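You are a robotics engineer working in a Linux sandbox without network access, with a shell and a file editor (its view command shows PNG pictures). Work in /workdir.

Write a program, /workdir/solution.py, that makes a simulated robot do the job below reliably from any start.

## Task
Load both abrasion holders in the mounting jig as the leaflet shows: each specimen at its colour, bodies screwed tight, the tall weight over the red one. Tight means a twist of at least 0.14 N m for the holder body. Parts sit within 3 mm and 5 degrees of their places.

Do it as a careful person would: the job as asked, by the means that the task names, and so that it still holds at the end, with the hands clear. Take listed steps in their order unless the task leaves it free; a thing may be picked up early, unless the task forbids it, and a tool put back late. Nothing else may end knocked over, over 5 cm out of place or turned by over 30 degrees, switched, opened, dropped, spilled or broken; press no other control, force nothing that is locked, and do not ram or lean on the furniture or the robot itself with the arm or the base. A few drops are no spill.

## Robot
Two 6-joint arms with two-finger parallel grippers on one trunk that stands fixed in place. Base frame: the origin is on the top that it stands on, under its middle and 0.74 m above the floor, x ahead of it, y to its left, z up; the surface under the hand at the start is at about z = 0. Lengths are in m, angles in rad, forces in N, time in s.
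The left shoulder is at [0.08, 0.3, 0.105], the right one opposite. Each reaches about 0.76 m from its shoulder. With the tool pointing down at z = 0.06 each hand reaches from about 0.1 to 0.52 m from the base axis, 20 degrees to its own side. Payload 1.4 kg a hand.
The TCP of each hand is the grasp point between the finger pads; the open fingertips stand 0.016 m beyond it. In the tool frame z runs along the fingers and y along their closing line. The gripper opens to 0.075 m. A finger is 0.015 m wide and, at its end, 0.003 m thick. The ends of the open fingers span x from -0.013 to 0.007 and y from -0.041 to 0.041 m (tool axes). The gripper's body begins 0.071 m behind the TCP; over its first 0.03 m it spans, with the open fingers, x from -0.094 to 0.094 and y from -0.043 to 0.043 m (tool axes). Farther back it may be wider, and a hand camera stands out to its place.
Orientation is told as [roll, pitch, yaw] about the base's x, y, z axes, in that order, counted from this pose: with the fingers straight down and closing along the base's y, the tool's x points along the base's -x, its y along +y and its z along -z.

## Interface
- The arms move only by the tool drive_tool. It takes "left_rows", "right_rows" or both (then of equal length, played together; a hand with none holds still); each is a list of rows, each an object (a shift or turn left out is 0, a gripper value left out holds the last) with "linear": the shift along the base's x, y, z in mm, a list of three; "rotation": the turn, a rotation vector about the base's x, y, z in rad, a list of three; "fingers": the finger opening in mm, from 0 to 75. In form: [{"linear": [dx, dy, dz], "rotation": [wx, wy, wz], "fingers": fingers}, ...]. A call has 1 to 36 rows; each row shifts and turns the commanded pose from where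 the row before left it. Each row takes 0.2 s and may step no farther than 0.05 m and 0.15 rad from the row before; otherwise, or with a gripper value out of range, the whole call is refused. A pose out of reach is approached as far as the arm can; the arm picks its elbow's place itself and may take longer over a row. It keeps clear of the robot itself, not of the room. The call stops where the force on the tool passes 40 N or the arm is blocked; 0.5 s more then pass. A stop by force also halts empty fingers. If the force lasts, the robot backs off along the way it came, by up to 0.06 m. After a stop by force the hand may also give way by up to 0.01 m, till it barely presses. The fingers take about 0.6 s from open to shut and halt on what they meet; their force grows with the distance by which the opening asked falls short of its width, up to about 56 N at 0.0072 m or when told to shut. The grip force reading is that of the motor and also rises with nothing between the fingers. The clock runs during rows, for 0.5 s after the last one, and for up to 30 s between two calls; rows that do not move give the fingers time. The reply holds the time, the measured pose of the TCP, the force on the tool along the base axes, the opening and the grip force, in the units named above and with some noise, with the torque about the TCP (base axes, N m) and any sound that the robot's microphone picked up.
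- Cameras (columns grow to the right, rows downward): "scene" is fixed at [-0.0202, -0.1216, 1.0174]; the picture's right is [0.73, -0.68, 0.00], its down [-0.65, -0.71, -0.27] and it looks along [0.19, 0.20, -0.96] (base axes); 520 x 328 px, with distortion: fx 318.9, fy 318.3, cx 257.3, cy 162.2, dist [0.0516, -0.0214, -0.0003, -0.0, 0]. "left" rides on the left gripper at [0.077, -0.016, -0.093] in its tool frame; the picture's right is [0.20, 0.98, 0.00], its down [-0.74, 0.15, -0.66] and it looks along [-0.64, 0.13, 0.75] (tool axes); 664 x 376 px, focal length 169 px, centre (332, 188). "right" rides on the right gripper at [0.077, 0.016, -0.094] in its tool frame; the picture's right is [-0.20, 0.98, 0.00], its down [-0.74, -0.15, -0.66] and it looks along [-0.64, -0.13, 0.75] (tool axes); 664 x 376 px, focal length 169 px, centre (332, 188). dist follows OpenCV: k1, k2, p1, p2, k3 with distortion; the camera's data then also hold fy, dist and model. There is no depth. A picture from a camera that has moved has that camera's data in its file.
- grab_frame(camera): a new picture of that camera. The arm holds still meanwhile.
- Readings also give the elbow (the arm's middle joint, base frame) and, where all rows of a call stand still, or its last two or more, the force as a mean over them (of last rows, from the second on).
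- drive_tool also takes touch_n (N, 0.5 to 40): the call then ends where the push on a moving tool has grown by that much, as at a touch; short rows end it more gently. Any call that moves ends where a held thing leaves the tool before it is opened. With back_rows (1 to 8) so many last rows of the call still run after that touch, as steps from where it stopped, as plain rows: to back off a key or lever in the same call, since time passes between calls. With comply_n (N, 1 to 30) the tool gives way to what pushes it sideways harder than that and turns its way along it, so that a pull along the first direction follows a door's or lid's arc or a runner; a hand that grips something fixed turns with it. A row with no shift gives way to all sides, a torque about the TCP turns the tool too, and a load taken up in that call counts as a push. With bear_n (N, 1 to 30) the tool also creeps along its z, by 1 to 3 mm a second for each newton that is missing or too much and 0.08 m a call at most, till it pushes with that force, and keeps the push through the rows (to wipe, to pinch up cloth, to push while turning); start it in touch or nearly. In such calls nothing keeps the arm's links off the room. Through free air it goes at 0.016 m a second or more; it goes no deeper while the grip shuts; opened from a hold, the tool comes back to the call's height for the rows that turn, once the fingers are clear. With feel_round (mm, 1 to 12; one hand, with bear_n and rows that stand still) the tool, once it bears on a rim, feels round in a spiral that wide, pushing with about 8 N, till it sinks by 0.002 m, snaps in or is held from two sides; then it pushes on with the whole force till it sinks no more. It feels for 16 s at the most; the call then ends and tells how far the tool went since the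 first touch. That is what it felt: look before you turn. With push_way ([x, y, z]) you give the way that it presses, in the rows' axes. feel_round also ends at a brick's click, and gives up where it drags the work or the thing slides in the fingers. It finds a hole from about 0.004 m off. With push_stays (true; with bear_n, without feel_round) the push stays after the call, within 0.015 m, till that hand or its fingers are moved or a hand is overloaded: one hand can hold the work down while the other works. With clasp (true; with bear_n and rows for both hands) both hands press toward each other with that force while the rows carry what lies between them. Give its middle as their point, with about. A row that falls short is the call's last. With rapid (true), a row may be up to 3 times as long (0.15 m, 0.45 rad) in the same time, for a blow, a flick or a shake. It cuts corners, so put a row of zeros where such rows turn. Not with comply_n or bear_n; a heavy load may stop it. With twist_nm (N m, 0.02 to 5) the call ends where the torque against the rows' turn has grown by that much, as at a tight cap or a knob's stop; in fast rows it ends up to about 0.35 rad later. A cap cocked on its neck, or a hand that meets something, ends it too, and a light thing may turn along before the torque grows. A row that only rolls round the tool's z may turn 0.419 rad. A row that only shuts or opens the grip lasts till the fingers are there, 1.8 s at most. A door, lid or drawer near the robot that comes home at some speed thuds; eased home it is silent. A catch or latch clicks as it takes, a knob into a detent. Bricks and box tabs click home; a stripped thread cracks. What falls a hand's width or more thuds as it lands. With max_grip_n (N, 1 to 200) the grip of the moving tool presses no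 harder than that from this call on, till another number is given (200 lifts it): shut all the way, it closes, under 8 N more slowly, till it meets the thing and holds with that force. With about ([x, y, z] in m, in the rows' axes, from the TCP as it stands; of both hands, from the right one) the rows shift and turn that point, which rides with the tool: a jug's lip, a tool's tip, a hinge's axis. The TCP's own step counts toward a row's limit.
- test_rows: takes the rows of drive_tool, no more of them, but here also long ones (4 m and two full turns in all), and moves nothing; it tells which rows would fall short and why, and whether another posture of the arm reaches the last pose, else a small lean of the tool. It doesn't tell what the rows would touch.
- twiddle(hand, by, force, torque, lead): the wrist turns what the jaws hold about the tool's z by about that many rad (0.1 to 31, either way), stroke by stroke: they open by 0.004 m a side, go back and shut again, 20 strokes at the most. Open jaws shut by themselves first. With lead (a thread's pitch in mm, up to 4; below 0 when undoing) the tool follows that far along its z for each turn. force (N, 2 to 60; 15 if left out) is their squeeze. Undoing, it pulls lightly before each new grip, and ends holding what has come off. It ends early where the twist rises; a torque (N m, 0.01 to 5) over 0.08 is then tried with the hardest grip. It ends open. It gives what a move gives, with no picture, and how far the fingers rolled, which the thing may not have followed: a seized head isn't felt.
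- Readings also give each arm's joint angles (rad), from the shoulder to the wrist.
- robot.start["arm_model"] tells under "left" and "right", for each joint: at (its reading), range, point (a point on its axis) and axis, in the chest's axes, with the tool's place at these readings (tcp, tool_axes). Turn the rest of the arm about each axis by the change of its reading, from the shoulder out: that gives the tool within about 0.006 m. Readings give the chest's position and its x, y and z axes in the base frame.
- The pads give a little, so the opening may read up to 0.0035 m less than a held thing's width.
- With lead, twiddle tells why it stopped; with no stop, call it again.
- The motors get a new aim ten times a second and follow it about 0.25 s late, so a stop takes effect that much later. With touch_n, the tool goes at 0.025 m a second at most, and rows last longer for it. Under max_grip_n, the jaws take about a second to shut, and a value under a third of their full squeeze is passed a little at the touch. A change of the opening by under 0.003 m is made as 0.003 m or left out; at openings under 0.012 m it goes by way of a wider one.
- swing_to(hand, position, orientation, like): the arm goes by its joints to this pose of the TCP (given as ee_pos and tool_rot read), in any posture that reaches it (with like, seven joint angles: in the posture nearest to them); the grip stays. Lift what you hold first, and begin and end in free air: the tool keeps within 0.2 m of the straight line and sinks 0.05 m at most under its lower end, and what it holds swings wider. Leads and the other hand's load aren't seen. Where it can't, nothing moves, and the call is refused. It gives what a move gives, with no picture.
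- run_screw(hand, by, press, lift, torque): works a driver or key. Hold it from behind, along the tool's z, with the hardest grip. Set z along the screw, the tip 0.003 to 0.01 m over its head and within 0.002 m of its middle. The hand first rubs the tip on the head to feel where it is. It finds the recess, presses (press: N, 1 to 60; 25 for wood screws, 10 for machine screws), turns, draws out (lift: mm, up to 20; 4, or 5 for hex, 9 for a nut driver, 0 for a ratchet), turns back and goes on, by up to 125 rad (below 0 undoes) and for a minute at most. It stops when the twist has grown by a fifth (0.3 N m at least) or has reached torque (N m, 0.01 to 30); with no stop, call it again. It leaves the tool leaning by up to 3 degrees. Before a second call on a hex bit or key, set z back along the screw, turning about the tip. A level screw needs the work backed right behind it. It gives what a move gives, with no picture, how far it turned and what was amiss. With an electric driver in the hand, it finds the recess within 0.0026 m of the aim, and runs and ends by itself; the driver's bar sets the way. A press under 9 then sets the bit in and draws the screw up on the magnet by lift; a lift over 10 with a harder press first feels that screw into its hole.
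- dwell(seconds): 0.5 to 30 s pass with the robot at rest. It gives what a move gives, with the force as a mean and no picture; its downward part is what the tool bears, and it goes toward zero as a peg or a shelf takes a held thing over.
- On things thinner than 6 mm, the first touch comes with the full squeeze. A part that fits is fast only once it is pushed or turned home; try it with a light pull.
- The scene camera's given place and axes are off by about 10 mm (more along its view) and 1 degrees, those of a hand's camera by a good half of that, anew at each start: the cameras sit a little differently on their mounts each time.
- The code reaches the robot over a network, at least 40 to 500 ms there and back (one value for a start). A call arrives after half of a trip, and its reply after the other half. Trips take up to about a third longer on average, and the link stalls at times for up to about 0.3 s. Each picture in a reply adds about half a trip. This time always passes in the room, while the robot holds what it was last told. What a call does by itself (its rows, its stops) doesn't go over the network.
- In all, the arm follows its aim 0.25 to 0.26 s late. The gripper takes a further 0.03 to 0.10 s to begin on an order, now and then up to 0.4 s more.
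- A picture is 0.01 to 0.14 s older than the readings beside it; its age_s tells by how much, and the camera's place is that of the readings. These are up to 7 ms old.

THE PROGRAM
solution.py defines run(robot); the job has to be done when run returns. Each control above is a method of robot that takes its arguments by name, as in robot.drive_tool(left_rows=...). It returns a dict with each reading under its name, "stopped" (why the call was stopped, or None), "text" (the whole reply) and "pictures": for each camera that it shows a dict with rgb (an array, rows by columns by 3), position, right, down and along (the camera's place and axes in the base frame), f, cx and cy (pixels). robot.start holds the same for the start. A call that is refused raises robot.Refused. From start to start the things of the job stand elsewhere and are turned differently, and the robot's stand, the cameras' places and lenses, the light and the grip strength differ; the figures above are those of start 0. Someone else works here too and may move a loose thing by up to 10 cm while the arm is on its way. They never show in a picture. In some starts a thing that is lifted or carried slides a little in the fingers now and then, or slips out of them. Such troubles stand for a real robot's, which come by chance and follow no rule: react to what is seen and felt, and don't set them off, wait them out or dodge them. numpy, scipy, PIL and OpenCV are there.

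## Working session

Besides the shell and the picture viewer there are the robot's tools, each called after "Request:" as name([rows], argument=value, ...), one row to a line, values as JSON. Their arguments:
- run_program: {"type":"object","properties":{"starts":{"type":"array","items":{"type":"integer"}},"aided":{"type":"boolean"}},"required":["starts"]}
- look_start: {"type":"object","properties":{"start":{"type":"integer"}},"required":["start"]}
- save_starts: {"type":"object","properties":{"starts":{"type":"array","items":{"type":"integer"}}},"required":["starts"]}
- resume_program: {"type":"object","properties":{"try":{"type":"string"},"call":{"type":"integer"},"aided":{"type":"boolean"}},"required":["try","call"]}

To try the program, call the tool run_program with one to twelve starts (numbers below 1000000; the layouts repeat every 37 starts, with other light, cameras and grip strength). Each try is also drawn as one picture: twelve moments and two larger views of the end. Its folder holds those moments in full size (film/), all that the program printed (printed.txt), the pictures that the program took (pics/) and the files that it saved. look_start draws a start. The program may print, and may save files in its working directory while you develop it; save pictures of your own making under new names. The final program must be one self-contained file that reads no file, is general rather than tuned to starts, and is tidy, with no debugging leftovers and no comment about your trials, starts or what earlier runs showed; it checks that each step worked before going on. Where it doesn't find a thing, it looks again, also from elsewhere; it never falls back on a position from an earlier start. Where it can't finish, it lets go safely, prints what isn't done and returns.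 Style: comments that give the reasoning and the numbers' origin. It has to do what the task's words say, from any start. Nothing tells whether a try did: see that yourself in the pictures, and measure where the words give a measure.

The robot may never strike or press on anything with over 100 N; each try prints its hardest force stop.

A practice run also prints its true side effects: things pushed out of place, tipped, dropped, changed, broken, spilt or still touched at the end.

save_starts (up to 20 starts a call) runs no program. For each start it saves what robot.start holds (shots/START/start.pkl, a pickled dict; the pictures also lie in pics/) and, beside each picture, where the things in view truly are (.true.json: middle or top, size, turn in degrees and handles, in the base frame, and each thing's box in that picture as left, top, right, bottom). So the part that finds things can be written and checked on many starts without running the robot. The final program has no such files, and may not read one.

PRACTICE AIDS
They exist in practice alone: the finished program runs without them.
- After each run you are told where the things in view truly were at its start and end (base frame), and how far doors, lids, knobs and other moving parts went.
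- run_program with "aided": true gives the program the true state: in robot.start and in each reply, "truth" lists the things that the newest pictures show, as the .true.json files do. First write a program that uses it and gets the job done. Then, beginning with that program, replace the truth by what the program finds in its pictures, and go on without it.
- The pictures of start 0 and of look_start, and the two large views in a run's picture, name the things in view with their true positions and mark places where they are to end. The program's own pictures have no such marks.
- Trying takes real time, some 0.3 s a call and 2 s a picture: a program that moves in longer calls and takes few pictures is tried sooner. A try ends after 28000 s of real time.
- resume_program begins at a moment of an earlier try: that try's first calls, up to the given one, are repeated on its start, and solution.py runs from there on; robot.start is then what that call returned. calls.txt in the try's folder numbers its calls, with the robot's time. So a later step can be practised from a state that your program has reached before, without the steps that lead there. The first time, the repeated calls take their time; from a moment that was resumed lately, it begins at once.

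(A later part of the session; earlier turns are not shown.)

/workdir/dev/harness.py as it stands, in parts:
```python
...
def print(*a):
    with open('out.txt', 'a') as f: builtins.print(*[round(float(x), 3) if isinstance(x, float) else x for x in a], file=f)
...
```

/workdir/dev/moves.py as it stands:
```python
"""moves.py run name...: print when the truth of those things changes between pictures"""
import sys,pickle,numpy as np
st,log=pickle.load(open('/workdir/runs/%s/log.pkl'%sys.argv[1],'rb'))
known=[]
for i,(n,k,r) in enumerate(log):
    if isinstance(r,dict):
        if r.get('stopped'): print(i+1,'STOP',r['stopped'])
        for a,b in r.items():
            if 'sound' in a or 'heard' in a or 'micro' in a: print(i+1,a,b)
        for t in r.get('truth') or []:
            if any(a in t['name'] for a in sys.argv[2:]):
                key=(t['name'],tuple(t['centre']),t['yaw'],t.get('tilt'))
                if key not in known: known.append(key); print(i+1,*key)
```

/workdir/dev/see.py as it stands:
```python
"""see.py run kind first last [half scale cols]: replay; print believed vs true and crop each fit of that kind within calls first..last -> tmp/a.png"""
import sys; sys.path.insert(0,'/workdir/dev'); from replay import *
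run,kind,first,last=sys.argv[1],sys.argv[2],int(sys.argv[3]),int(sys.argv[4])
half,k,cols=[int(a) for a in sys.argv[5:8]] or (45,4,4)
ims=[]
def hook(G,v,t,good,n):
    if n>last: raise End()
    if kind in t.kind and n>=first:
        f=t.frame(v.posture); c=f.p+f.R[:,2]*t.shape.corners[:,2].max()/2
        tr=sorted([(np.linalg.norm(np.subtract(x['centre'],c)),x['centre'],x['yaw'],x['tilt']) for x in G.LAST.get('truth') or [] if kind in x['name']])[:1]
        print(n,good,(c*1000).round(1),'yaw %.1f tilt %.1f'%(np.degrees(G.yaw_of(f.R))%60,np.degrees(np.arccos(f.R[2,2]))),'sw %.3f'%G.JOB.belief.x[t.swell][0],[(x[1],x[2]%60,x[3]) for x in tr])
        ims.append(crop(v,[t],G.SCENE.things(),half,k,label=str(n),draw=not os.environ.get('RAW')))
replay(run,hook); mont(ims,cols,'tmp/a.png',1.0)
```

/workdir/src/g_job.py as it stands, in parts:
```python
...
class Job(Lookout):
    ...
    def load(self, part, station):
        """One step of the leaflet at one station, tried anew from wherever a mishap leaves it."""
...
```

```bash
cd /workdir; for s in 0 1 4 7; do echo "=== $s"; grep -v -e settle -e '  fit ' runs/023_start$s/out.txt | grep -v -e TRUE -e find | cut -c1-170 | grep -e choose -e WIDE -e '^[a-z]' -e shown -e tamped -e blocked -e '== ck' -e turned | awk '{printf "%s\n",$0}' | head -90; done 2>/dev/null | head -330
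```

```text
=== 0
== ck 49 ('ring', 0)
  choose ring 0 left 0.478 take 0.446 tilt 0.0 None
== ck 77 ('ring', 1)
  choose ring 1 left 1.829 take 1.825 tilt 0.0 None
== ck 99 ('specimen', 0)
  choose specimen 0 left 0.565 take 0.564 tilt 0.0 None
    shown 1.0
    tamped specimen 5.077
== ck 135 ('specimen', 1)
  choose specimen 1 left 0.586 take 0.585 tilt 0.0 None
    shown 1.0
    tamped specimen 5.37
== ck 176 ('foam', 0)
  choose foam 0 left 0.481 take 0.48 tilt 0.0 None
      WIDE 0 foam 1.12 36 2.3
    shown 0.0
    tamped foam 7.761
== ck 206 ('foam', 1)
  choose foam 1 left 0.622 take 0.621 tilt 0.0 None
      WIDE 0 foam 1.02 39 1.7
    shown 0.0
    tamped foam 8.24
== ck 238 ('insert', 0)
  choose insert 0 left 0.564 take 0.563 tilt 0.0 None
== ck 262 ('insert', 1)
  choose insert 1 left 0.98 take 0.864 tilt 0.24 None
== ck 290 ('body', 0)
  choose body 0 left 0.058 take 0.029 tilt 0.12 None
    turned 3.3 10.715 [0.06 0.07 0.1  0.09 0.08 0.11 0.07 0.09 0.06 0.12 0.07]
    turned 6.6 9.885 [0.07 0.07 0.08 0.1  0.08 0.06 0.07 0.07 0.05 0.09 0.07 0.05]
    turned 9.9 9.07 [0.05 0.08 0.09 0.05 0.07 0.08 0.08 0.09 0.09 0.09 0.08 0.09]
    turned 13.2 8.307 [0.09 0.1  0.07 0.09 0.07 0.08 0.07 0.08 0.12 0.08 0.07 0.86]
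== ck 383 ('body', 1)
  choose body 1 left 0.001 take 0.0 tilt 0.0 None
    turned 3.3 10.446 [0.06 0.1  0.07 0.12 0.09 0.08 0.06 0.11 0.1  0.12 0.08]
    turned 6.6 9.661 [0.08 0.1  0.07 0.07 0.07 0.04 0.06 0.09 0.09 0.05 0.09 0.08]
    turned 9.9 8.869 [0.08 0.09 0.08 0.09 0.09 0.09 0.08 0.06 0.1  0.08 0.07 0.04]
    turned 12.68 8.621 [0.04 0.06 0.1  0.08 0.1  0.1  0.05 0.06 0.16 0.3  0.3  0.5 ]
== ck 479 ('spindle', 0)
  choose spindle 0 left 0.469 take 0.44 tilt 0.12 None
      WIDE 0 spindle 0.97 111 3.5
      WIDE 0 spindle 1.24 79 3.5
      WIDE 0 spindle 1.10 101 2.5
      WIDE 0 spindle 1.03 104 1.6
      WIDE 0 spindle 0.96 104 1.7
      WIDE 0 spindle 1.02 115 2.8
spindle: the spindle doesn't go home
      WIDE 0 spindle 0.78 95 3.5
      WIDE 0 spindle 0.80 101 2.9
== ck 535 ('spindle', 1)
  choose spindle 1 left 0.47 take 0.44 tilt 0.12 None
      WIDE 0 spindle 1.19 115 3.7
      WIDE 0 spindle 1.25 109 3.3
spindle: the spindle doesn't go home
      WIDE 0 spindle 1.16 108 1.2
      WIDE 0 spindle 1.27 109 2.1
    blocked spindle 53.114 [ 0.168 -5.178] [-0.002  0.033] [-6.1, 1.5, -0.8]
      WIDE 0 spindle 1.35 61 4.4
      WIDE 0 spindle 1.16 113 2.7
== ck 619 ('low weight', 0)
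  choose low weight 0 left 1.782 take 1.666 tilt 0.24 None
== ck 647 ('tall weight', 1)
  choose tall weight 1 left 0.783 take 0.666 tilt 0.24 None
== ck 677 end
=== 1
== ck 49 ('ring', 0)
  choose ring 0 left 0.614 take 0.589 tilt 0.0 None
== ck 81 ('ring', 1)
  choose ring 1 left 0.358 take 0.335 tilt 0.0 None
== ck 108 ('specimen', 0)
  choose specimen 0 left 0.568 take 0.565 tilt 0.0 None
    shown 1.0
    tamped specimen 5.887
== ck 139 ('specimen', 1)
  choose specimen 1 left 0.583 take 0.581 tilt 0.0 None
      WIDE 0 specimen 1.06 41 4.9
specimen: the left hand doesn't get to where it should be
      WIDE 0 specimen 0.77 51 3.1
      WIDE 0 specimen 1.04 42 1.8
      WIDE 0 specimen 1.21 39 1.1
    shown 1.0
    tamped specimen 6.017
== ck 194 ('foam', 0)
  choose foam 0 left 0.483 take 0.481 tilt 0.0 None
foam: the left arm was stopped: stopped in row 19 (left hand): the held thing left the tool; the commanded pose is now the measured one
foam: the foam isn't found
foam: the foam isn't found
foam: the foam isn't found
foam: the foam isn't found
foam: the foam isn't found
foam: the foam isn't found
foam: the foam isn't found
== ck 597 end
=== 4
== ck 49 ('ring', 0)
  choose ring 0 left 0.437 take 0.401 tilt 0.12 None
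== ck 74 ('ring', 1)
  choose ring 1 left 0.986 take 0.726 tilt 0.36 None
== ck 110 ('specimen', 0)
  choose specimen 0 left 0.665 take 0.636 tilt 0.12 None
    shown 1.0
    tamped specimen 6.3
== ck 148 ('specimen', 1)
  choose specimen 1 left 1.41 take 1.15 tilt 0.36 None
    shown 1.0
    tamped specimen 7.318
    tamped specimen 5.069
== ck 185 ('foam', 0)
  choose foam 0 left 0.578 take 0.548 tilt 0.12 None
    shown 0.0
    tamped foam 8.718
== ck 217 ('foam', 1)
  choose foam 1 left 1.335 take 1.075 tilt 0.36 None
    shown 0.0
    tamped foam 7.273
== ck 269 ('insert', 0)
  choose insert 0 left 0.663 take 0.634 tilt 0.12 None
== ck 296 ('insert', 1)
  choose insert 1 left 1.643 take 1.181 tilt 0.48 None
== ck 324 ('body', 0)
  choose body 0 left 0.606 take 0.346 tilt 0.36 None
    turned 3.3 10.282 [0.1  0.08 0.09 0.06 0.07 0.08 0.09 0.08 0.1  0.07 0.11]
    turned 6.6 9.443 [0.11 0.04 0.08 0.04 0.08 0.07 0.11 0.05 0.06 0.07 0.06 0.11]
    turned 9.9 8.678 [0.11 0.05 0.08 0.05 0.08 0.08 0.06 0.07 0.06 0.07 0.08 0.09]
    turned 12.68 8.375 [0.09 0.05 0.1  0.07 0.07 0.1  0.1  0.07 0.16 0.29 0.31 0.53]
== ck 416 ('body', 1)
  choose body 1 left 2.175 take 1.138 tilt 0.72 None
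body: the left arm can't reach there
body: the left arm can't reach there
body: the left arm can't reach there
body: the left arm can't reach there
    turned 0.6 11.307 [0.09 0.1 ]
    turned 1.2 11.219 [0.09 0.1  0.1  0.1 ]
    turned 1.8 11.058 [0.09 0.1  0.1  0.1  0.09 0.09]
    turned 2.4 10.861 [0.09 0.1  0.1  0.1  0.09 0.09 0.06 0.08]
    turned 3.0 10.839 [0.09 0.1  0.1  0.1  0.09 0.09 0.06 0.08 0.09 0.07]
    turned 3.6 10.677 [0.09 0.1  0.1  0.1  0.09 0.09 0.06 0.08 0.09 0.07 0.08 0.07]
    turned 4.2 10.543 [0.1  0.1  0.09 0.09 0.06 0.08 0.09 0.07 0.08 0.07 0.11 0.07]
    turned 4.8 10.321 [0.09 0.09 0.06 0.08 0.09 0.07 0.08 0.07 0.11 0.07 0.06 0.14]
    turned 5.4 10.309 [0.06 0.08 0.09 0.07 0.08 0.07 0.11 0.07 0.06 0.14 0.05 0.13]
    turned 6.0 10.016 [0.09 0.07 0.08 0.07 0.11 0.07 0.06 0.14 0.05 0.13 0.07 0.09]
    turned 6.6 9.979 [0.08 0.07 0.11 0.07 0.06 0.14 0.05 0.13 0.07 0.09 0.13 0.09]
    turned 7.2 9.874 [0.11 0.07 0.06 0.14 0.05 0.13 0.07 0.09 0.13 0.09 0.1  0.08]
    turned 7.8 9.528 [0.06 0.14 0.05 0.13 0.07 0.09 0.13 0.09 0.1  0.08 0.09 0.11]
    turned 8.4 9.441 [0.05 0.13 0.07 0.09 0.13 0.09 0.1  0.08 0.09 0.11 0.12 0.1 ]
    turned 9.0 9.394 [0.07 0.09 0.13 0.09 0.1  0.08 0.09 0.11 0.12 0.1  0.1  0.09]
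    turned 9.6 9.166 [0.13 0.09 0.1  0.08 0.09 0.11 0.12 0.1  0.1  0.09 0.06 0.12]
    turned 10.2 9.068 [0.1  0.08 0.09 0.11 0.12 0.1  0.1  0.09 0.06 0.12 0.12 0.09]
    turned 10.8 9.048 [0.09 0.11 0.12 0.1  0.1  0.09 0.06 0.12 0.12 0.09 0.12 0.1 ]
    turned 11.4 8.865 [0.12 0.1  0.1  0.09 0.06 0.12 0.12 0.09 0.12 0.1  0.09 0.09]
    turned 12.0 8.655 [0.1  0.09 0.06 0.12 0.12 0.09 0.12 0.1  0.09 0.09 0.08 0.09]
    turned 12.6 8.508 [0.06 0.12 0.12 0.09 0.12 0.1  0.09 0.09 0.08 0.09 0.1  0.13]
    turned 13.1 8.535 [0.09 0.09 0.08 0.09 0.1  0.13 0.26 0.36 0.32 0.32 0.46 0.82]
== ck 638 ('spindle', 0)
  choose spindle 0 right 0.82 take 0.56 tilt 0.36 None
== ck 662 ('spindle', 1)
  choose spindle 1 right 1.161 take 0.699 tilt 0.48 None
      WIDE 0 spindle 1.15 86 5.2
      WIDE 0 spindle 1.41 86 2.3
spindle: the spindle doesn't go home
      WIDE 0 spindle 1.38 99 2.6
== ck 726 ('low weight', 0)
  choose low weight 0 right 2.015 take 1.754 tilt 0.36 None
== ck 754 ('tall weight', 1)
  choose tall weight 1 right 0.903 take 0.782 tilt 0.24 None
== ck 783 end
=== 7
== ck 49 ('ring', 0)
  choose ring 0 left 0.435 take 0.394 tilt 0.12 None
== ck 78 ('ring', 1)
  choose ring 1 left 0.938 take 0.676 tilt 0.36 None
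ring: things don't lie as they did
  choose ring 1 right 0.439 take 0.406 tilt 0.0 None
== ck 127 ('specimen', 0)
  choose specimen 0 left 2.228 take 1.43 tilt 0.6 None
    shown 1.0
    tamped specimen 12.079
    tamped specimen 12.688
    tamped specimen 12.902
    tamped specimen 12.83
specimen: the specimen doesn't lie flat
    shown 1.0
    tamped specimen 12.78
    tamped specimen 12.945
    tamped specimen 12.465
    tamped specimen 11.991
specimen: the specimen doesn't lie flat
    shown 1.0
    tamped specimen 12.352
    tamped specimen 12.074
    tamped specimen 11.311
    tamped specimen 11.347
specimen: the specimen doesn't lie flat
    shown 1.0
    tamped specimen 11.411
    tamped specimen 11.421
    tamped specimen 11.952
    tamped specimen 10.704
specimen: the specimen doesn't lie flat
    shown 1.0
    tamped specimen 11.646
    tamped specimen 11.692
    tamped specimen 11.328
    tamped specimen 10.827
specimen: the specimen doesn't lie flat
    shown 1.0
    tamped specimen 10.156
    tamped specimen 10.299
    tamped specimen 10.195
    tamped specimen 6.295
== ck 279 ('specimen', 1)
  choose specimen 1 left 1.389 take 1.128 tilt 0.36 None
    shown 1.0
    tamped specimen 5.008
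== ck 315 ('foam', 0)
  choose foam 0 left 0.578 take 0.55 tilt 0.12 None
    shown 0.0
    tamped foam 8.507
== ck 348 ('foam', 1)
  choose foam 1 left 1.319 take 1.057 tilt 0.36 None
    shown 0.0
    tamped foam 8.758
== ck 390 ('insert', 0)
  choose insert 0 left 0.981 take 0.952 tilt 0.12 None
== ck 432 ('insert', 1)
  choose insert 1 left 2.799 take 1.76 tilt 0.72 None
== ck 473 ('body', 0)
  choose body 0 left 0.109 take 0.029 tilt 0.12 None
      WIDE 0 ring 1.01 45 1.0
    turned 3.3 10.315 [0.08 0.09 0.1  0.12 0.06 0.08 0.11 0.1  0.11 0.12 0.12]
    turned 6.6 9.288 [0.12 0.13 0.11 0.12 0.14 0.13 0.16 0.11 0.12 0.12 0.15 0.14]
    turned 9.9 8.335 [0.14 0.15 0.15 0.11 0.13 0.13 0.1  0.11 0.1  0.16 0.08 0.15]
    turned 12.72 8.391 [0.11 0.15 0.15 0.14 0.14 0.14 0.11 0.19 0.36 0.37 0.37 0.66]
== ck 574 ('body', 1)
  choose body 1 right 2.279 take 0.003 tilt 0.0 [ 0.12 -0.08  0.  ]
  choose body 1 right 0.001 take 0.0 tilt 0.0 None
    turned 3.3 10.798 [0.13 0.08 0.11 0.08 0.11 0.04 0.11 0.11 0.1  0.08 0.06]
    turned 6.6 9.944 [0.06 0.15 0.09 0.1  0.12 0.09 0.11 0.08 0.04 0.06 0.1  0.09]
    turned 9.9 9.119 [0.09 0.08 0.08 0.13 0.06 0.07 0.1  0.08 0.08 0.12 0.1  0.1 ]
    turned 12.78 8.454 [0.18 0.22 0.25 0.26 0.32 0.3  0.35 0.31 0.32 0.38 0.36 0.62]
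== ck 699 ('spindle', 0)
  choose spindle 0 right 0.829 take 0.568 tilt 0.36 None
== ck 737 ('spindle', 1)
  choose spindle 1 right 1.162 take 0.701 tilt 0.48 None
== ck 766 ('low weight', 0)
  choose low weight 0 right 2.014 take 1.754 tilt 0.36 None
== ck 807 ('tall weight', 1)
  choose tall weight 1 right 0.829 take 0.668 tilt 0.24 None
== ck 836 end
```

```bash
cd /workdir; awk '/== ck 479/,/== ck 619/' runs/023_start0/out.txt | grep -v -e 'fit jig' -e 'fit board' | cut -c1-200; python dev/moves.py 023_start0 spindle | awk '$1>478'
```

```text
== ck 479 ('spindle', 0)
  choose spindle 0 left 0.469 take 0.44 tilt 0.12 None
      fit spindle 1.11 108 1.1
      fit spindle 1.08 108 1.7
      fit spindle 1.19 108 1.0
      settle left [ 0.9 -0.2 -1.6 -0.2 -2.2 -3. ]
      settle left [ 0.8 -0.4  0.3 -3.5 -5.4 -9.9]
      fit spindle 1.24 108 1.7
      settle left [  0.5  -0.3   0.5  -2.3  -6.  -10.7]
      fit spindle 1.26 108 1.1
   gripped spindle 0.017 55.9
      fit spindle 0.81 113 1.3
      WIDE 0 spindle 0.97 111 3.5
      fit spindle 0.33 87 3.5
      WIDE 0 spindle 1.24 79 3.5
      fit body 0.98 114 0.9
      fit spindle 0.87 104 1.5
      WIDE 0 spindle 1.10 101 2.5
      settle left [  1.9  -1.4   4.5 -27.2 -94.2   6.5]
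      settle left [ 0.1 -0.3 -3.1  1.9 -7.9 19. ]
      settle left [-0.   0.   1.5  3.1 -5.4 18.8]
      fit spindle 0.69 105 0.9
      WIDE 0 spindle 1.03 104 1.6
      settle left [  3.   -1.6   2.7 -32.7 -89.2  21.2]
      settle left [  0.2  -0.6  -2.8   9.8 -10.8  22.9]
      settle left [ 0.2 -0.2  1.2 13.3 -7.9 19.9]
      fit spindle 0.58 115 0.6
      WIDE 0 spindle 0.96 104 1.7
      settle left [   4.    -1.9    1.2  -27.2 -102.6   24.7]
      settle left [-0.3 -0.8 -0.2  2.8 -7.5 -0.4]
      settle left [  0.   -0.4   0.    1.2  -5.1 -13.7]
      fit spindle 0.60 115 1.3
      WIDE 0 spindle 1.02 115 2.8
      settle left [   5.6   -2.5    1.5  -42.7 -132.6   -7.2]
      settle left [ 1.4 -0.6  0.6  1.8 -5.6 89.3]
      settle left [ 1.4 -0.4  0.7  2.1 -5.2 89.4]
      settle left [ -0.4   1.3   0.1   3.2   1.4 106.9]
      settle left [ -0.7   0.6   0.3  -2.7   6.1 121.5]
      settle left [ -0.7   0.4   0.3  -3.8   5.4 121.5]
      settle left [ -0.6   0.4   0.4  -3.6   5.6 121.2]
    dipped spindle 48.836 [-0.414  0.409] [ 0.012 -0.015] [0.2, 1.3, 0.5]
    dipped spindle 40.43 [ 26.796 -15.254] [-0.066  0.027] [-0.2, 1.1, 4.5]
spindle: the spindle doesn't go home
      fit spindle 0.54 110 1.3
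      WIDE 0 spindle 0.78 95 3.5
      fit body 1.07 103 3.2
      fit spindle 0.41 111 1.7
      WIDE 0 spindle 0.80 101 2.9
      settle left [-4.5  7.6 -0.3 69.6 19.7 15.2]
      settle left [ 0.4 -0.7  2.  19.6 -5.4 87.9]
      settle left [ -0.8  -1.1  -0.4  11.6   1.2 107.9]
      settle left [ -0.1  -0.1  -0.7  11.9   0.4 112.9]
      fit spindle 0.70 97 1.1
      settle left [ -0.4   0.2  -0.7  13.1   3.2 112.5]
    dipped spindle 49.254 [-0.461 -0.464] [0.017 0.005] [-3.0, 1.9, -4.3]
    dipped spindle 37.474 [-0.169 -1.456] [0.001 0.004] [4.3, 0.1, 2.6]
      fit spindle 0.20 112 4.2
    placed spindle 34.996 [-0. -0.] [-0.002 -0.006] [-4.1, 0.7, -4.0]
      TRUE holder spindle {'centre': [0.264, 0.415, 0.009], 'yaw': 77.0, 'tilt': 90, 'foot_top_z': [-0.003, 0.021]}
      TRUE holder spindle {'centre': [0.41, 0.285, 0.058], 'yaw': -91.0, 'tilt': 0, 'foot_top_z': [0.01, 0.105]}
== ck 535 ('spindle', 1)
  choose spindle 1 left 0.47 take 0.44 tilt 0.12 None
      fit spindle 1.31 106 0.7
      fit spindle 1.25 108 1.1
      fit spindle 1.36 108 0.9
      settle left [-1.   0.1 -2.2  1.6  4.6 -2.2]
      settle left [-0.7 -1.   0.7 -4.1  2.4 -1.5]
      fit spindle 1.47 108 0.9
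      settle left [-0.6 -1.1  1.1 -3.8  3.6 -2.2]
      settle left [-0.5  0.6  1.1  5.4  1.8 -1. ]
      fit spindle 1.48 108 0.9
   gripped spindle 0.017 56.3
      fit spindle 0.88 113 0.7
      fit spindle 0.85 113 0.9
      WIDE 0 spindle 1.19 115 3.7
      fit body 0.96 115 0.5
      fit spindle 1.00 109 1.9
      WIDE 0 spindle 1.25 109 3.3
      settle left [  6.7  -7.7   0.9 -75.1 -97.7   2.6]
      settle left [ 1.4  0.8  0.2  6.1 -9.  90.3]
      settle left [ 0.2  0.7  0.1 10.6 -6.6 62.1]
      settle left [-0.8 -0.1  0.1  4.5 -0.5 67.2]
      settle left [-0.3  0.2  0.2  7.9 -3.5 56.6]
      fit spindle 0.90 106 3.7
      settle left [-0.5  0.6 -0.6 14.8  5.7 55.6]
      settle left [-0.3  0.1 -0.3 13.9  6.6 55.5]
      fit spindle 0.96 108 2.3
      settle left [-0.2  0.4 -0.7 14.8  6.5 56. ]
    dipped spindle 52.215 [ 0.06  -0.577] [-0.002  0.01 ] [-0.7, 0.9, 1.1]
    dipped spindle 50.044 [ 0.519 -1.419] [-0.017  0.011] [-2.7, 2.9, 12.3]
    wrung spindle 51.392 [ 0.463 -2.48 ] [-0.023  0.022] [-0.3, -0.8, 5.9]
    wrung spindle 52.009 [ 1.761 -3.553] [-0.019  0.03 ] [2.0, -2.7, 5.5]
spindle: the spindle doesn't go home
      fit spindle 0.72 109 1.6
      WIDE 0 spindle 1.16 108 1.2
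      fit body 0.87 114 1.0
      fit spindle 1.07 109 2.6
      settle left [ 1.5  0.9 -1.6 -2.4  0.9  4.8]
      settle left [-0.5 -1.9  2.  -3.7 12.5  6.7]
      settle left [ -0.1  -0.8   0.9   4.2  -0.4 -30.1]
      settle left [-1.2  0.5  0.4  6.7  7.3 -6.5]
      settle left [  0.2   1.3   0.1  13.6  -8.7 -53.4]
      settle left [ -1.    0.6  -0.2   8.5   1.8 -29.1]
      settle left [ -1.    0.3  -0.1   9.    0.9 -32.2]
      settle left [ -0.6  -0.4   0.3   8.   -3.2 -49.2]
      fit spindle 1.10 109 1.0
      settle left [ -1.   -0.2   0.3  10.9  -0.3 -49.9]
      settle left [ -0.3  -0.2   0.3  12.7  -6.  -64. ]
      fit spindle 1.08 110 0.7
      WIDE 0 spindle 1.27 109 2.1
      settle left [ -1.5   0.8   4.6 -79.3 -39.9 -66.5]
      settle left [ 1.2 -0.1 -0.1 -2.7  3.  -1.3]
      settle left [ -1.1  -0.5  -0.4   1.2   0.3 -26.4]
      settle left [ -0.8  -0.3   0.1   5.3  -6.4 -46.5]
      settle left [ -0.2  -0.3   0.4   9.2 -11.3 -58.1]
      fit spindle 0.67 112 1.6
      settle left [ -0.6   0.2   0.1  12.3 -13.2 -56.5]
      settle left [-0.5  0.4  0.2  8.8  2.9 -7.4]
      settle left [  0.9  -0.2   0.6  10.3 -10.  -33. ]
      settle left [0.5 0.4 0.4 8.7 1.1 0.2]
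      settle left [ 0.6 -0.1  0.7  5.8  5.3 12. ]
    dipped spindle 57.998 [-0.805 -0.41 ] [-0.008  0.011] [-4.1, 2.8, 5.2]
    wrung spindle 52.509 [ 0.128 -5.531] [-0.001  0.032] [-6.1, 1.5, -0.8]
    blocked spindle 53.114 [ 0.168 -5.178] [-0.002  0.033] [-6.1, 1.5, -0.8]
      fit spindle 0.84 110 1.1
      settle left [-2.5 -2.4  0.8  4.8 -3.1 -1.8]
      settle left [-0.2 -1.1  1.1  2.2 -1.3 -0.7]
      settle left [-1.2 -0.4  0.4  4.  11.6 21.1]
      settle left [ 0.4  0.1  0.5  8.6 -0.6 -1. ]
      fit spindle 0.85 109 0.5
      settle left [ 0.5  0.6  0.3  9.7 -2.7  0.5]
      settle left [ 0.6  0.   0.5  9.7 -1.5 -1.4]
      settle left [ 0.2 -0.2  0.6  7.5  2.6  4.9]
      fit spindle 0.76 109 0.6
      WIDE 0 spindle 1.35 61 4.4
      settle left [  0.5  -5.2   1.7 253.7  83.3 -10.6]
      settle left [ 1.7 -1.9  0.8 -2.2 -4.6 -2.2]
      settle left [-1.4  1.5 -0.6  3.6  3.5 -1.9]
      settle left [ -0.3   0.1  -0.7  -3.   -1.8 -86.2]
      fit spindle 0.83 115 3.4
      WIDE 0 spindle 1.16 113 2.7
      settle left [ -2.8   4.2  -2.7  54.4  35.9 -88.8]
      settle left [ -0.   -0.4   0.3   2.4  -6.9 -70.8]
    dipped spindle 52.082 [-0.1    0.607] [ 0.012 -0.003] [-4.2, 5.4, -4.3]
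    dipped spindle 35.93 [-0.03   0.003] [0.001 0.003] [2.9, -2.2, 0.8]
      fit spindle 1.19 111 1.0
    placed spindle 34.384 [0.159 0.215] [-0.001 -0.005] [0.0, -1.1, -3.7]
      TRUE holder spindle {'centre': [0.264, 0.415, 0.009], 'yaw': 77.0, 'tilt': 90, 'foot_top_z': [-0.002, 0.021]}
      TRUE holder spindle {'centre': [0.29, 0.055, 0.094], 'yaw': -165.0, 'tilt': 0, 'foot_top_z': [0.047, 0.142]}
== ck 619 ('low weight', 0)
491 holder spindle (0.35, 0.286, 0.091) -91.0 0
493 holder spindle (0.288, 0.17, 0.133) -120.0 7
495 holder spindle (0.289, 0.168, 0.124) -120.0 2
496 holder spindle (0.289, 0.168, 0.125) -120.0 2
497 holder spindle (0.285, 0.169, 0.132) -121.0 8
498 holder spindle (0.285, 0.168, 0.127) -121.0 7
500 holder spindle (0.283, 0.17, 0.131) -121.0 13
501 holder spindle (0.283, 0.17, 0.128) -121.0 12
503 holder spindle (0.281, 0.17, 0.128) -120.0 18
504 holder spindle (0.281, 0.169, 0.128) -119.0 18
506 holder spindle (0.279, 0.171, 0.127) -124.0 27
507 holder spindle (0.279, 0.17, 0.127) -124.0 27
508 holder spindle (0.28, 0.169, 0.128) -125.0 27
509 holder spindle (0.281, 0.17, 0.128) -126.0 27
510 holder spindle (0.281, 0.17, 0.127) -126.0 27
512 holder spindle (0.281, 0.17, 0.113) -126.0 24
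513 holder spindle (0.281, 0.168, 0.113) -119.0 27
514 holder spindle (0.298, 0.158, 0.114) -119.0 30
515 holder spindle (0.304, 0.154, 0.108) -119.0 37
516 holder spindle (0.305, 0.154, 0.105) -119.0 41
517 holder spindle (0.285, 0.165, 0.111) -120.0 38
518 holder spindle (0.278, 0.168, 0.127) -120.0 36
520 holder spindle (0.276, 0.169, 0.158) -120.0 35
522 holder spindle (0.281, 0.171, 0.136) -149.0 36
524 holder spindle (0.284, 0.167, 0.133) -149.0 41
526 holder spindle (0.281, 0.173, 0.131) -154.0 37
527 holder spindle (0.282, 0.173, 0.133) -155.0 38
528 holder spindle (0.282, 0.172, 0.134) -155.0 38
530 holder spindle (0.283, 0.171, 0.119) -155.0 35
531 holder spindle (0.282, 0.169, 0.107) -149.0 35
533 holder spindle (0.243, 0.325, 0.009) -103.0 90
534 holder spindle (0.264, 0.414, 0.009) 77.0 90
535 holder spindle (0.264, 0.415, 0.009) 77.0 90
547 holder spindle (0.41, 0.284, 0.058) -91.0 0
548 holder spindle (0.411, 0.284, 0.087) -91.0 1
550 holder spindle (0.289, 0.053, 0.132) -135.0 1
552 holder spindle (0.277, 0.068, 0.123) -135.0 12
554 holder spindle (0.279, 0.064, 0.121) -139.0 19
555 holder spindle (0.28, 0.064, 0.121) -138.0 19
556 holder spindle (0.28, 0.065, 0.121) -138.0 19
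557 holder spindle (0.28, 0.064, 0.121) -137.0 19
561 holder spindle (0.28, 0.064, 0.11) -137.0 17
562 holder spindle (0.28, 0.063, 0.109) -135.0 17
563 holder spindle (0.28, 0.062, 0.109) -135.0 17
566 holder spindle (0.282, 0.064, 0.11) -149.0 16
567 holder spindle (0.284, 0.063, 0.11) -149.0 13
568 holder spindle (0.283, 0.061, 0.113) -134.0 12
569 holder spindle (0.281, 0.063, 0.124) -134.0 11
571 holder spindle (0.28, 0.064, 0.161) -134.0 11
573 holder spindle (0.284, 0.066, 0.127) -165.0 11
575 holder spindle (0.284, 0.066, 0.119) -165.0 13
577 holder spindle (0.286, 0.069, 0.116) -165.0 13
578 holder spindle (0.286, 0.068, 0.116) -162.0 13
579 holder spindle (0.287, 0.067, 0.117) -164.0 13
580 holder spindle (0.285, 0.066, 0.117) -161.0 14
581 holder spindle (0.287, 0.067, 0.117) -163.0 14
582 holder spindle (0.287, 0.067, 0.117) -162.0 14
583 holder spindle (0.286, 0.068, 0.117) -161.0 13
585 holder spindle (0.285, 0.068, 0.117) -161.0 13
587 holder spindle (0.282, 0.073, 0.12) -164.0 19
588 holder spindle (0.284, 0.073, 0.12) -163.0 19
589 holder spindle (0.283, 0.073, 0.119) -162.0 19
590 holder spindle (0.283, 0.073, 0.119) -161.0 19
592 holder spindle (0.283, 0.073, 0.119) -164.0 19
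593 holder spindle (0.282, 0.073, 0.119) -162.0 19
594 holder spindle (0.282, 0.073, 0.119) -164.0 19
595 holder spindle (0.282, 0.074, 0.119) -165.0 19
596 holder spindle (0.282, 0.073, 0.115) -165.0 18
597 holder spindle (0.283, 0.073, 0.115) -165.0 18
599 holder spindle (0.288, 0.07, 0.109) -179.0 20
600 holder spindle (0.286, 0.075, 0.119) -164.0 19
602 holder spindle (0.284, 0.073, 0.118) -164.0 19
603 holder spindle (0.284, 0.073, 0.119) -165.0 19
609 holder spindle (0.289, 0.055, 0.123) -165.0 4
610 holder spindle (0.292, 0.052, 0.125) -165.0 5
611 holder spindle (0.291, 0.053, 0.125) -160.0 5
613 holder spindle (0.29, 0.055, 0.121) -161.0 0
614 holder spindle (0.291, 0.055, 0.11) -161.0 2
615 holder spindle (0.29, 0.055, 0.094) -165.0 1
617 holder spindle (0.29, 0.055, 0.094) -165.0 0
673 holder spindle (0.29, 0.055, 0.094) -164.0 0
```

```bash
cd /workdir; python dev/see.py 023_start0 spindle 485 510 60 3 4 | tail -12; cp tmp/a.png tmp/b.png; RAW=1 python dev/see.py 023_start0 spindle 485 510 60 3 4 >/dev/null
```

```text
485 True [345.1 292.8  57.5] yaw 29.9 tilt 0.5 sw -0.015 [([0.35, 0.286, 0.058], 29.0, 0)]
488 True [345.  292.7  57.5] yaw 29.9 tilt 0.5 sw -0.013 [([0.35, 0.286, 0.058], 29.0, 0)]
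489 True [345.  292.7  57.5] yaw 29.9 tilt 0.6 sw -0.013 [([0.35, 0.286, 0.058], 29.0, 0)]
492 True [347.6 289.8  85.7] yaw 30.2 tilt 6.9 sw 0.034 [([0.35, 0.286, 0.091], 29.0, 0)]
494 True [286.7 172.7 131.7] yaw 1.6 tilt 7.8 sw 0.038 [([0.288, 0.17, 0.133], 0.0, 7)]
496 True [289.4 170.2 118.1] yaw 0.7 tilt 4.7 sw 0.039 [([0.289, 0.168, 0.125], 0.0, 2)]
499 True [287.9 170.2 120.1] yaw 59.9 tilt 4.1 sw 0.040 [([0.285, 0.168, 0.127], 59.0, 7)]
502 True [287.4 170.8 121.8] yaw 59.7 tilt 4.4 sw 0.041 [([0.283, 0.17, 0.128], 59.0, 12)]
505 True [287.4 170.5 121.7] yaw 1.6 tilt 6.4 sw 0.042 [([0.281, 0.169, 0.128], 1.0, 18)]
```

View /workdir/tmp/b.png

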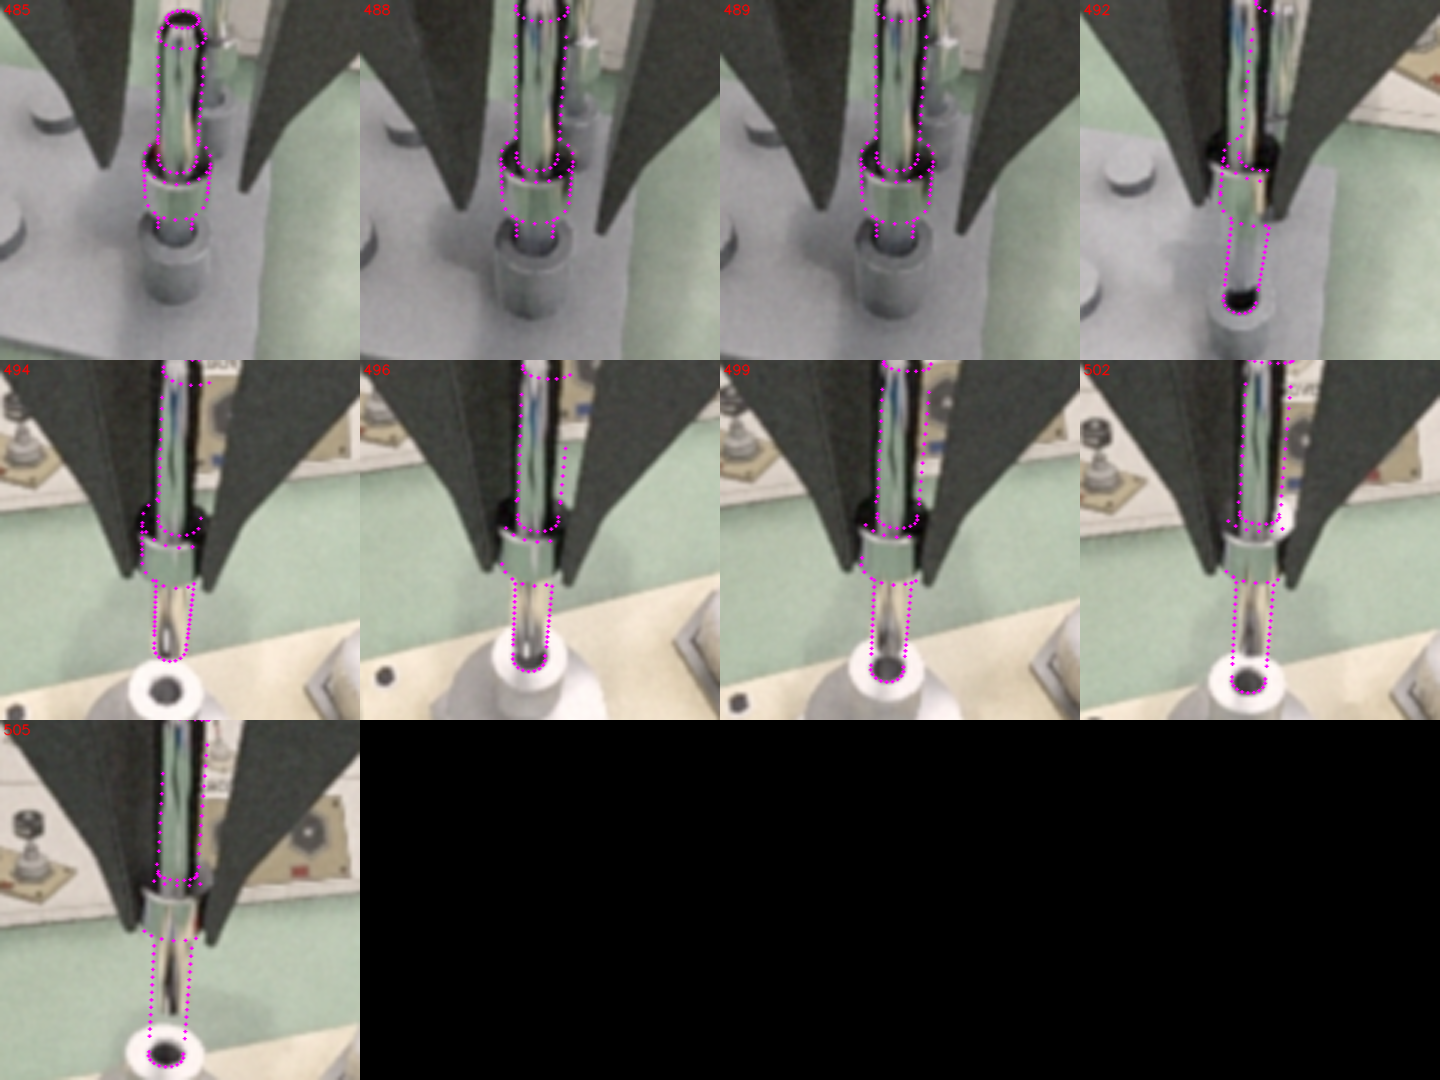

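View /workdir/tmp/a.png

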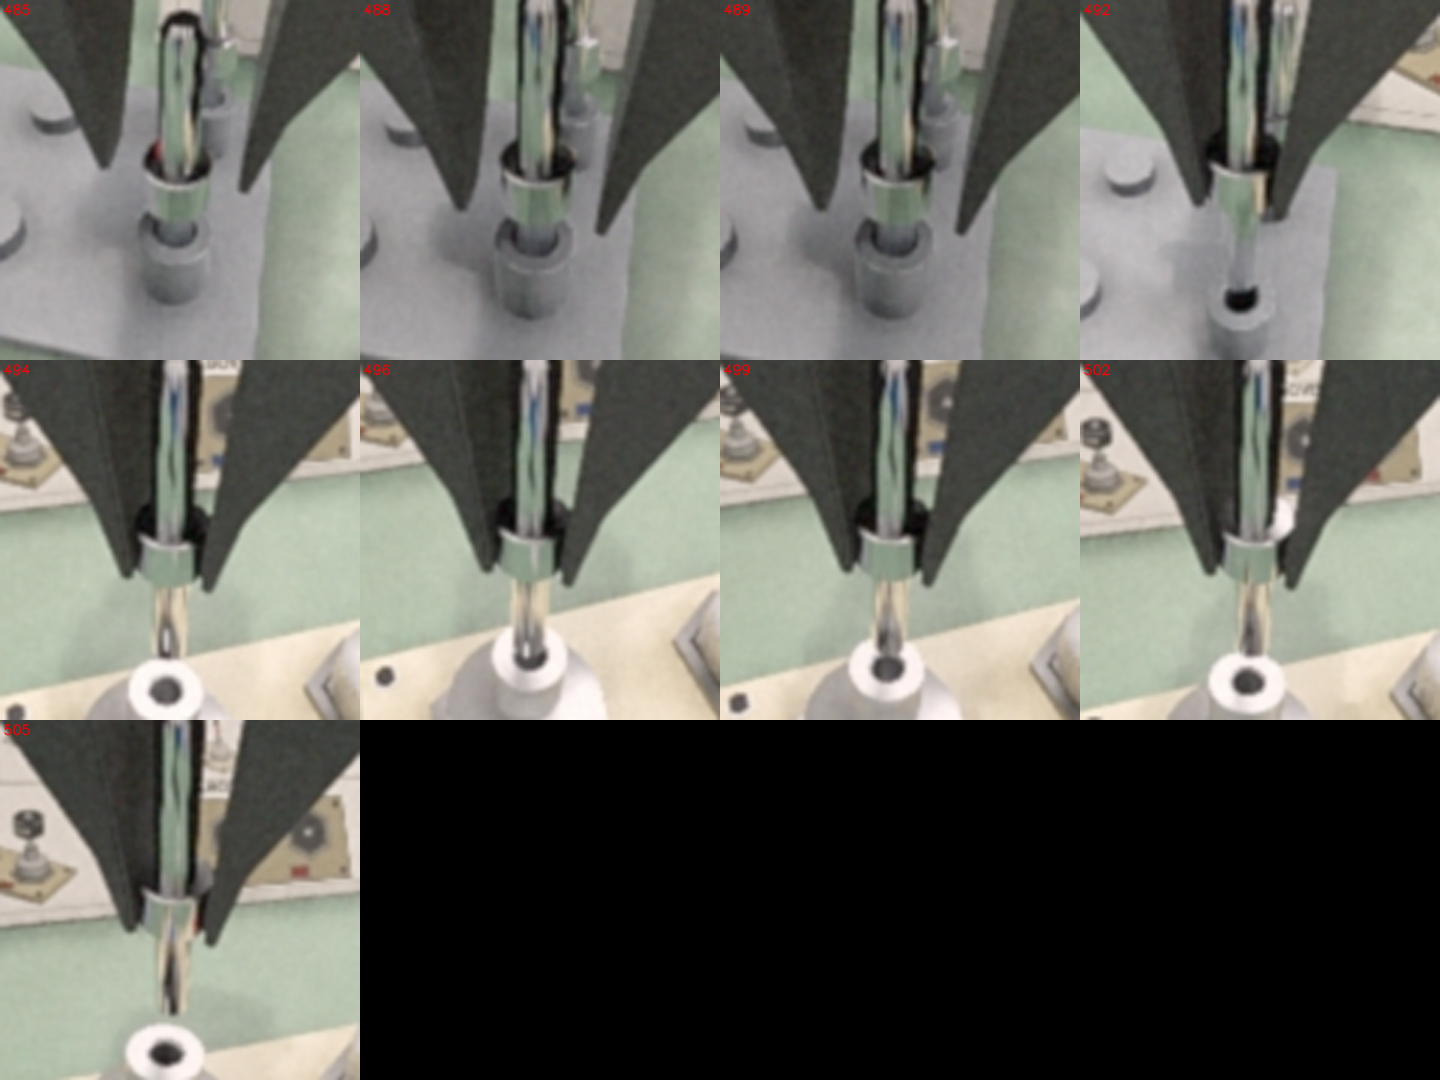

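```bash
cd /workdir; awk '/== ck 139/,/foam isn.t found/' runs/023_start1/out.txt | grep -v -e 'fit jig' -e 'fit board' | cut -c1-160 | head -120; python dev/moves.py 023_start1 'red spec' foam | awk '$1>138' | head -80
```

```text
== ck 139 ('specimen', 1)
  choose specimen 1 left 0.583 take 0.581 tilt 0.0 None
      fit specimen 1.31 56 1.3
      fit specimen 1.25 56 1.2
      fit specimen 1.19 55 0.6
      settle left [-1.2 -0.1 -2.3  1.1  0.8 -2. ]
      settle left [-0.1  0.   0.2  0.3 -1.8 -2. ]
      fit specimen 1.04 55 1.1
      settle left [-0.1  0.1  0.4  1.8 -1.5 -0.1]
      fit specimen 1.04 55 0.8
   gripped specimen 0.037 1.1
      fit specimen 1.04 39 1.3
      fit specimen 0.87 41 1.3
      fit ring 0.78 100 2.6
      fit specimen 0.85 42 1.6
      WIDE 0 specimen 1.06 41 4.9
      settle left [  3.8   0.6  -3.6 140.9 136.    5.2]
      settle left [-9.8  9.4  3.3 46.8 48.  12.2]
      settle left [-8.4  8.3  0.8 37.8 36.7 12.7]
      settle left [-8.1  8.6  1.6 38.5 33.4 12. ]
      settle left [-7.6  8.9  3.7 43.2 29.1 14.6]
      settle left [-7.1  8.9  3.8 40.5 30.1  5.3]
      settle left [-7.1  8.7  4.  39.  31.1  3.9]
      settle left [-7.   8.8  4.  38.9 31.3  2.2]
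      settle left [-7.   8.8  4.  38.9 31.3  2.2]
      settle left [-7.   8.7  4.  37.5 30.1  2.1]
specimen: the left hand doesn't get to where it should be
      fit specimen 0.33 50 0.7
      WIDE 0 specimen 0.77 51 3.1
      fit ring 1.05 117 3.1
      fit specimen 0.82 42 0.6
      WIDE 0 specimen 1.04 42 1.8
      settle left [   2.1   -1.6    2.9   30.2 -149.8   -1.9]
      settle left [-0.5  0.7  0.  -0.6  7.1 -1.7]
      settle left [-0.   0.5 -0.1  1.6  5.  12.4]
      fit specimen 1.02 39 3.5
      WIDE 0 specimen 1.21 39 1.1
      settle left [  0.5  -0.4   0.9  23.3 -67.9  14.8]
      settle left [-0.3  1.2  0.1  1.9 -1.   4.5]
      settle left [ 0.2  0.1  0.6  1.6 -0.5 27.1]
      fit specimen 1.18 39 1.2
      settle left [ 0.3  0.4  0.9  4.6  3.2 29.4]
    dipped specimen 21.83 [-0.26  -0.928] [-0.014  0.01 ] [-2.7, 3.6, 5.8]
      fit ring 1.07 108 1.7
    placed specimen 2.0 [0. 0.] [0. 0.] [0.8, -0.3, -3.3]
    shown 1.0
      settle left [-1.4 -0.8 -8.2 -4.  -1.3 -0.6]
      settle left [-0.6 -1.  -0.7  1.   0.5  0.1]
    tamped specimen 6.017
      TRUE blue specimen disc {'centre': [0.34, 0.165, 0.015], 'yaw': -135.0, 'tilt': 0, 'foot_top_z': [0.014, 0.016]}
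      TRUE red specimen disc {'centre': [0.34, 0.056, 0.015], 'yaw': -110.0, 'tilt': 0, 'foot_top_z': [0.014, 0.016]}
      TRUE specimen board {'centre': [0.412, 0.317, 0.017], 'yaw': -94.0, 'tilt': 0, 'foot_top_z': [0.0, 0.034]}
== ck 194 ('foam', 0)
  choose foam 0 left 0.483 take 0.481 tilt 0.0 None
      fit foam 1.34 56 0.8
      fit foam 1.25 53 0.9
      fit foam 1.03 53 1.1
      settle left [ 0.5 -0.7 -1.4 -0.4  0.4 -1.5]
      fit foam 1.02 53 1.9
   gripped foam 0.035 1.5
      fit foam 0.98 40 1.3
foam: the left arm was stopped: stopped in row 19 (left hand): the held thing left the tool; the commanded pose is now the measured one
foam: the foam isn't found
151 red specimen disc (0.383, 0.32, 0.044) -94.0 0
153 red specimen disc (0.337, 0.053, 0.047) -165.0 0
155 red specimen disc (0.339, 0.053, 0.035) -165.0 1
157 red specimen disc (0.358, 0.04, 0.03) -165.0 13
158 red specimen disc (0.357, 0.041, 0.032) -165.0 13
159 red specimen disc (0.357, 0.041, 0.031) -165.0 13
160 red specimen disc (0.356, 0.04, 0.03) -165.0 13
161 red specimen disc (0.355, 0.04, 0.029) -164.0 14
169 red specimen disc (0.359, 0.036, 0.066) -165.0 8
171 red specimen disc (0.347, 0.06, 0.039) -104.0 17
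173 red specimen disc (0.341, 0.057, 0.036) -104.0 13
175 red specimen disc (0.342, 0.055, 0.038) -107.0 4
176 red specimen disc (0.342, 0.055, 0.038) -108.0 4
178 red specimen disc (0.342, 0.053, 0.038) -108.0 1
179 red specimen disc (0.342, 0.054, 0.038) -109.0 1
181 red specimen disc (0.341, 0.055, 0.036) -109.0 1
185 red specimen disc (0.34, 0.056, 0.015) -110.0 0
203 foam disc (0.446, 0.376, 0.022) -94.0 0
204 foam disc (0.447, 0.376, 0.042) -94.0 0
206 STOP stopped in row 19 (left hand): the held thing left the tool; the commanded pose is now the measured one
206 foam disc (0.339, 0.165, 0.017) -133.0 0
```

```bash
cd /workdir; python - <<'EOF'
import pickle,numpy as np
st,log=pickle.load(open('runs/023_start1/log.pkl','rb'))
for i in range(201,210):
    n,k,r=log[i]
    rows=k.get('left_rows') or k.get('right_rows') or []
    print(i+1,n,len(rows),{a:b for a,b in k.items() if 'rows' not in a},[x.get('fingers') for x in rows if 'fingers' in x],{a:r[a] for a in r if a in('clock','left_ee_pos','left_gripper_width','left_finger_force','left_wrist_force')})
n,k,r=log[205]
print(r['text']); 
for x in k['left_rows']: print(np.round(x['linear'],1),np.round(x.get('rotation',0),3))
EOF
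```

```text
202 grab_frame 0 {'camera': 'left'} [] {}
203 drive_tool 4 {'max_grip_n': 2} [0.0] {'clock': 323.8, 'left_ee_pos': [0.4463, 0.3772, 0.0317], 'left_wrist_force': [0.1, 1.1, 3.4], 'left_gripper_width': 0.0345, 'left_finger_force': 1.5}
204 drive_tool 5 {} [] {'clock': 325.4, 'left_ee_pos': [0.4461, 0.3771, 0.0535], 'left_wrist_force': [0.7, 0.1, -2.8], 'left_gripper_width': 0.0345, 'left_finger_force': 1.4}
205 grab_frame 0 {'camera': 'left'} [] {}
206 drive_tool 21 {} [] {'clock': 330.2, 'left_ee_pos': [0.339, 0.1596, 0.0581], 'left_wrist_force': [1.4, 0.7, 2.0], 'left_gripper_width': 0.0232, 'left_finger_force': 0.1}
207 drive_tool 2 {} [] {'clock': 331.1, 'left_ee_pos': [0.339, 0.1602, 0.0582], 'left_wrist_force': [-1.3, 0.9, -0.4], 'left_gripper_width': 0.0067, 'left_finger_force': 0.0}
208 drive_tool 4 {'max_grip_n': 200} [35.199999999999996] {'clock': 332.7, 'left_ee_pos': [0.3391, 0.1602, 0.0582], 'left_wrist_force': [-0.5, 1.2, -1.2], 'left_gripper_width': 0.0357, 'left_finger_force': 0.0}
209 drive_tool 7 {} [] {'clock': 334.7, 'left_ee_pos': [0.3398, 0.1618, 0.0936], 'left_wrist_force': [-1.2, -1.3, -4.0], 'left_gripper_width': 0.0357, 'left_finger_force': 0.1}
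210 swing_to 0 {'hand': 'left', 'position': [0.3397998462842125, 0.1617999709129321, 0.09360021492214071], 'orientation': [-0.010000574346563429, -0.022999615577982357, -0.5850004549496721]} [] {'clock': 335.5, 'left_ee_pos': [0.3398, 0.1613, 0.0931], 'left_wrist_force': [0.3, -1.2, -0.3], 'left_gripper_width': 0.0357, 'left_finger_force': 0.1}
clock: 330.2
left_ee_pos: [0.339, 0.1596, 0.0581]
left_tool_rot: [-0.01, -0.017, -0.588]
left_wrist_force: [1.4, 0.7, 2.0]
left_mean force: [0.78, 0.06, 1.88]
left_ft_torque: [0.01, 0.06, 0.01]
left_gripper_width: 0.0232
left_finger_force: 0.1
left_joint angles: [0.475, 0.332, 0.0, 1.702, 1.091, 1.559, -0.112]
left_elbow: [0.1541, 0.2521, 0.355]
right_ee_pos: [0.1839, -0.4553, 0.2323]
right_tool_rot: [0.01, -0.307, -0.913]
right_wrist_force: [0.8, -1.7, 0.7]
right_mean force: [0.65, -0.18, 0.26]
right_ft_torque: [-0.03, -0.03, 0.02]
right_gripper_width: 0.0751
right_finger_force: 0.0
right_joint angles: [-0.908, -0.29, 0.0, 1.62, 1.504, 1.562, 0.005]
right_elbow: [0.0259, -0.256, 0.3579]
left joints allow a turn about the tool's z of: [1.92, -2.269]
chest position: [-0.0001, 0.0001, 0.105]
chest axes: [[1.0, 0.0, 0.0], [0.0, 1.0, 0.0], [0.0, 0.0, 1.0]]
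stopped in row 19 (left hand): the held thing left the tool; the commanded pose is now the measured one
[ 1.7  0.3 26.4] [ 0.013 -0.069 -0.   ]
[-0.2 -0.  27.8] [ 0.013 -0.072  0.   ]
[-2.2 -0.4 27.7] [ 0.013 -0.072 -0.   ]
[ -6.5 -28.8  -0.8] [-0.009  0.002 -0.093]
[ -8.4 -25.8   4. ] [ 0.001 -0.002 -0.072]
[-10.3 -24.5   3.5] [ 0.001 -0.002 -0.072]
[-11.9 -23.    3. ] [ 0.001 -0.002 -0.072]
[-13.5 -21.4   2.5] [ 0.001 -0.002 -0.072]
[-14.8 -19.8   2. ] [ 0.    -0.002 -0.072]
[-16.  -18.    1.5] [ 0.    -0.002 -0.072]
[-16.9 -16.2   0.9] [ 0.    -0.002 -0.072]
[-17.7 -14.3   0.4] [ 0.    -0.002 -0.072]
[-18.3 -12.5  -0.1] [-0.    -0.002 -0.072]
[ 10.3  -5.4 -35.3] [ 0.046  0.09  -0.   ]
[  6.3  -3.4 -25.3] [ 0.027  0.053 -0.   ]
[  4.3  -2.3 -26.2] [ 0.027  0.053 -0.   ]
[  2.1  -1.2 -26.8] [ 0.027  0.053 -0.   ]
[0 0 0] 0
[0 0 0] 0
[0 0 0] 0
[0 0 0] 0
```

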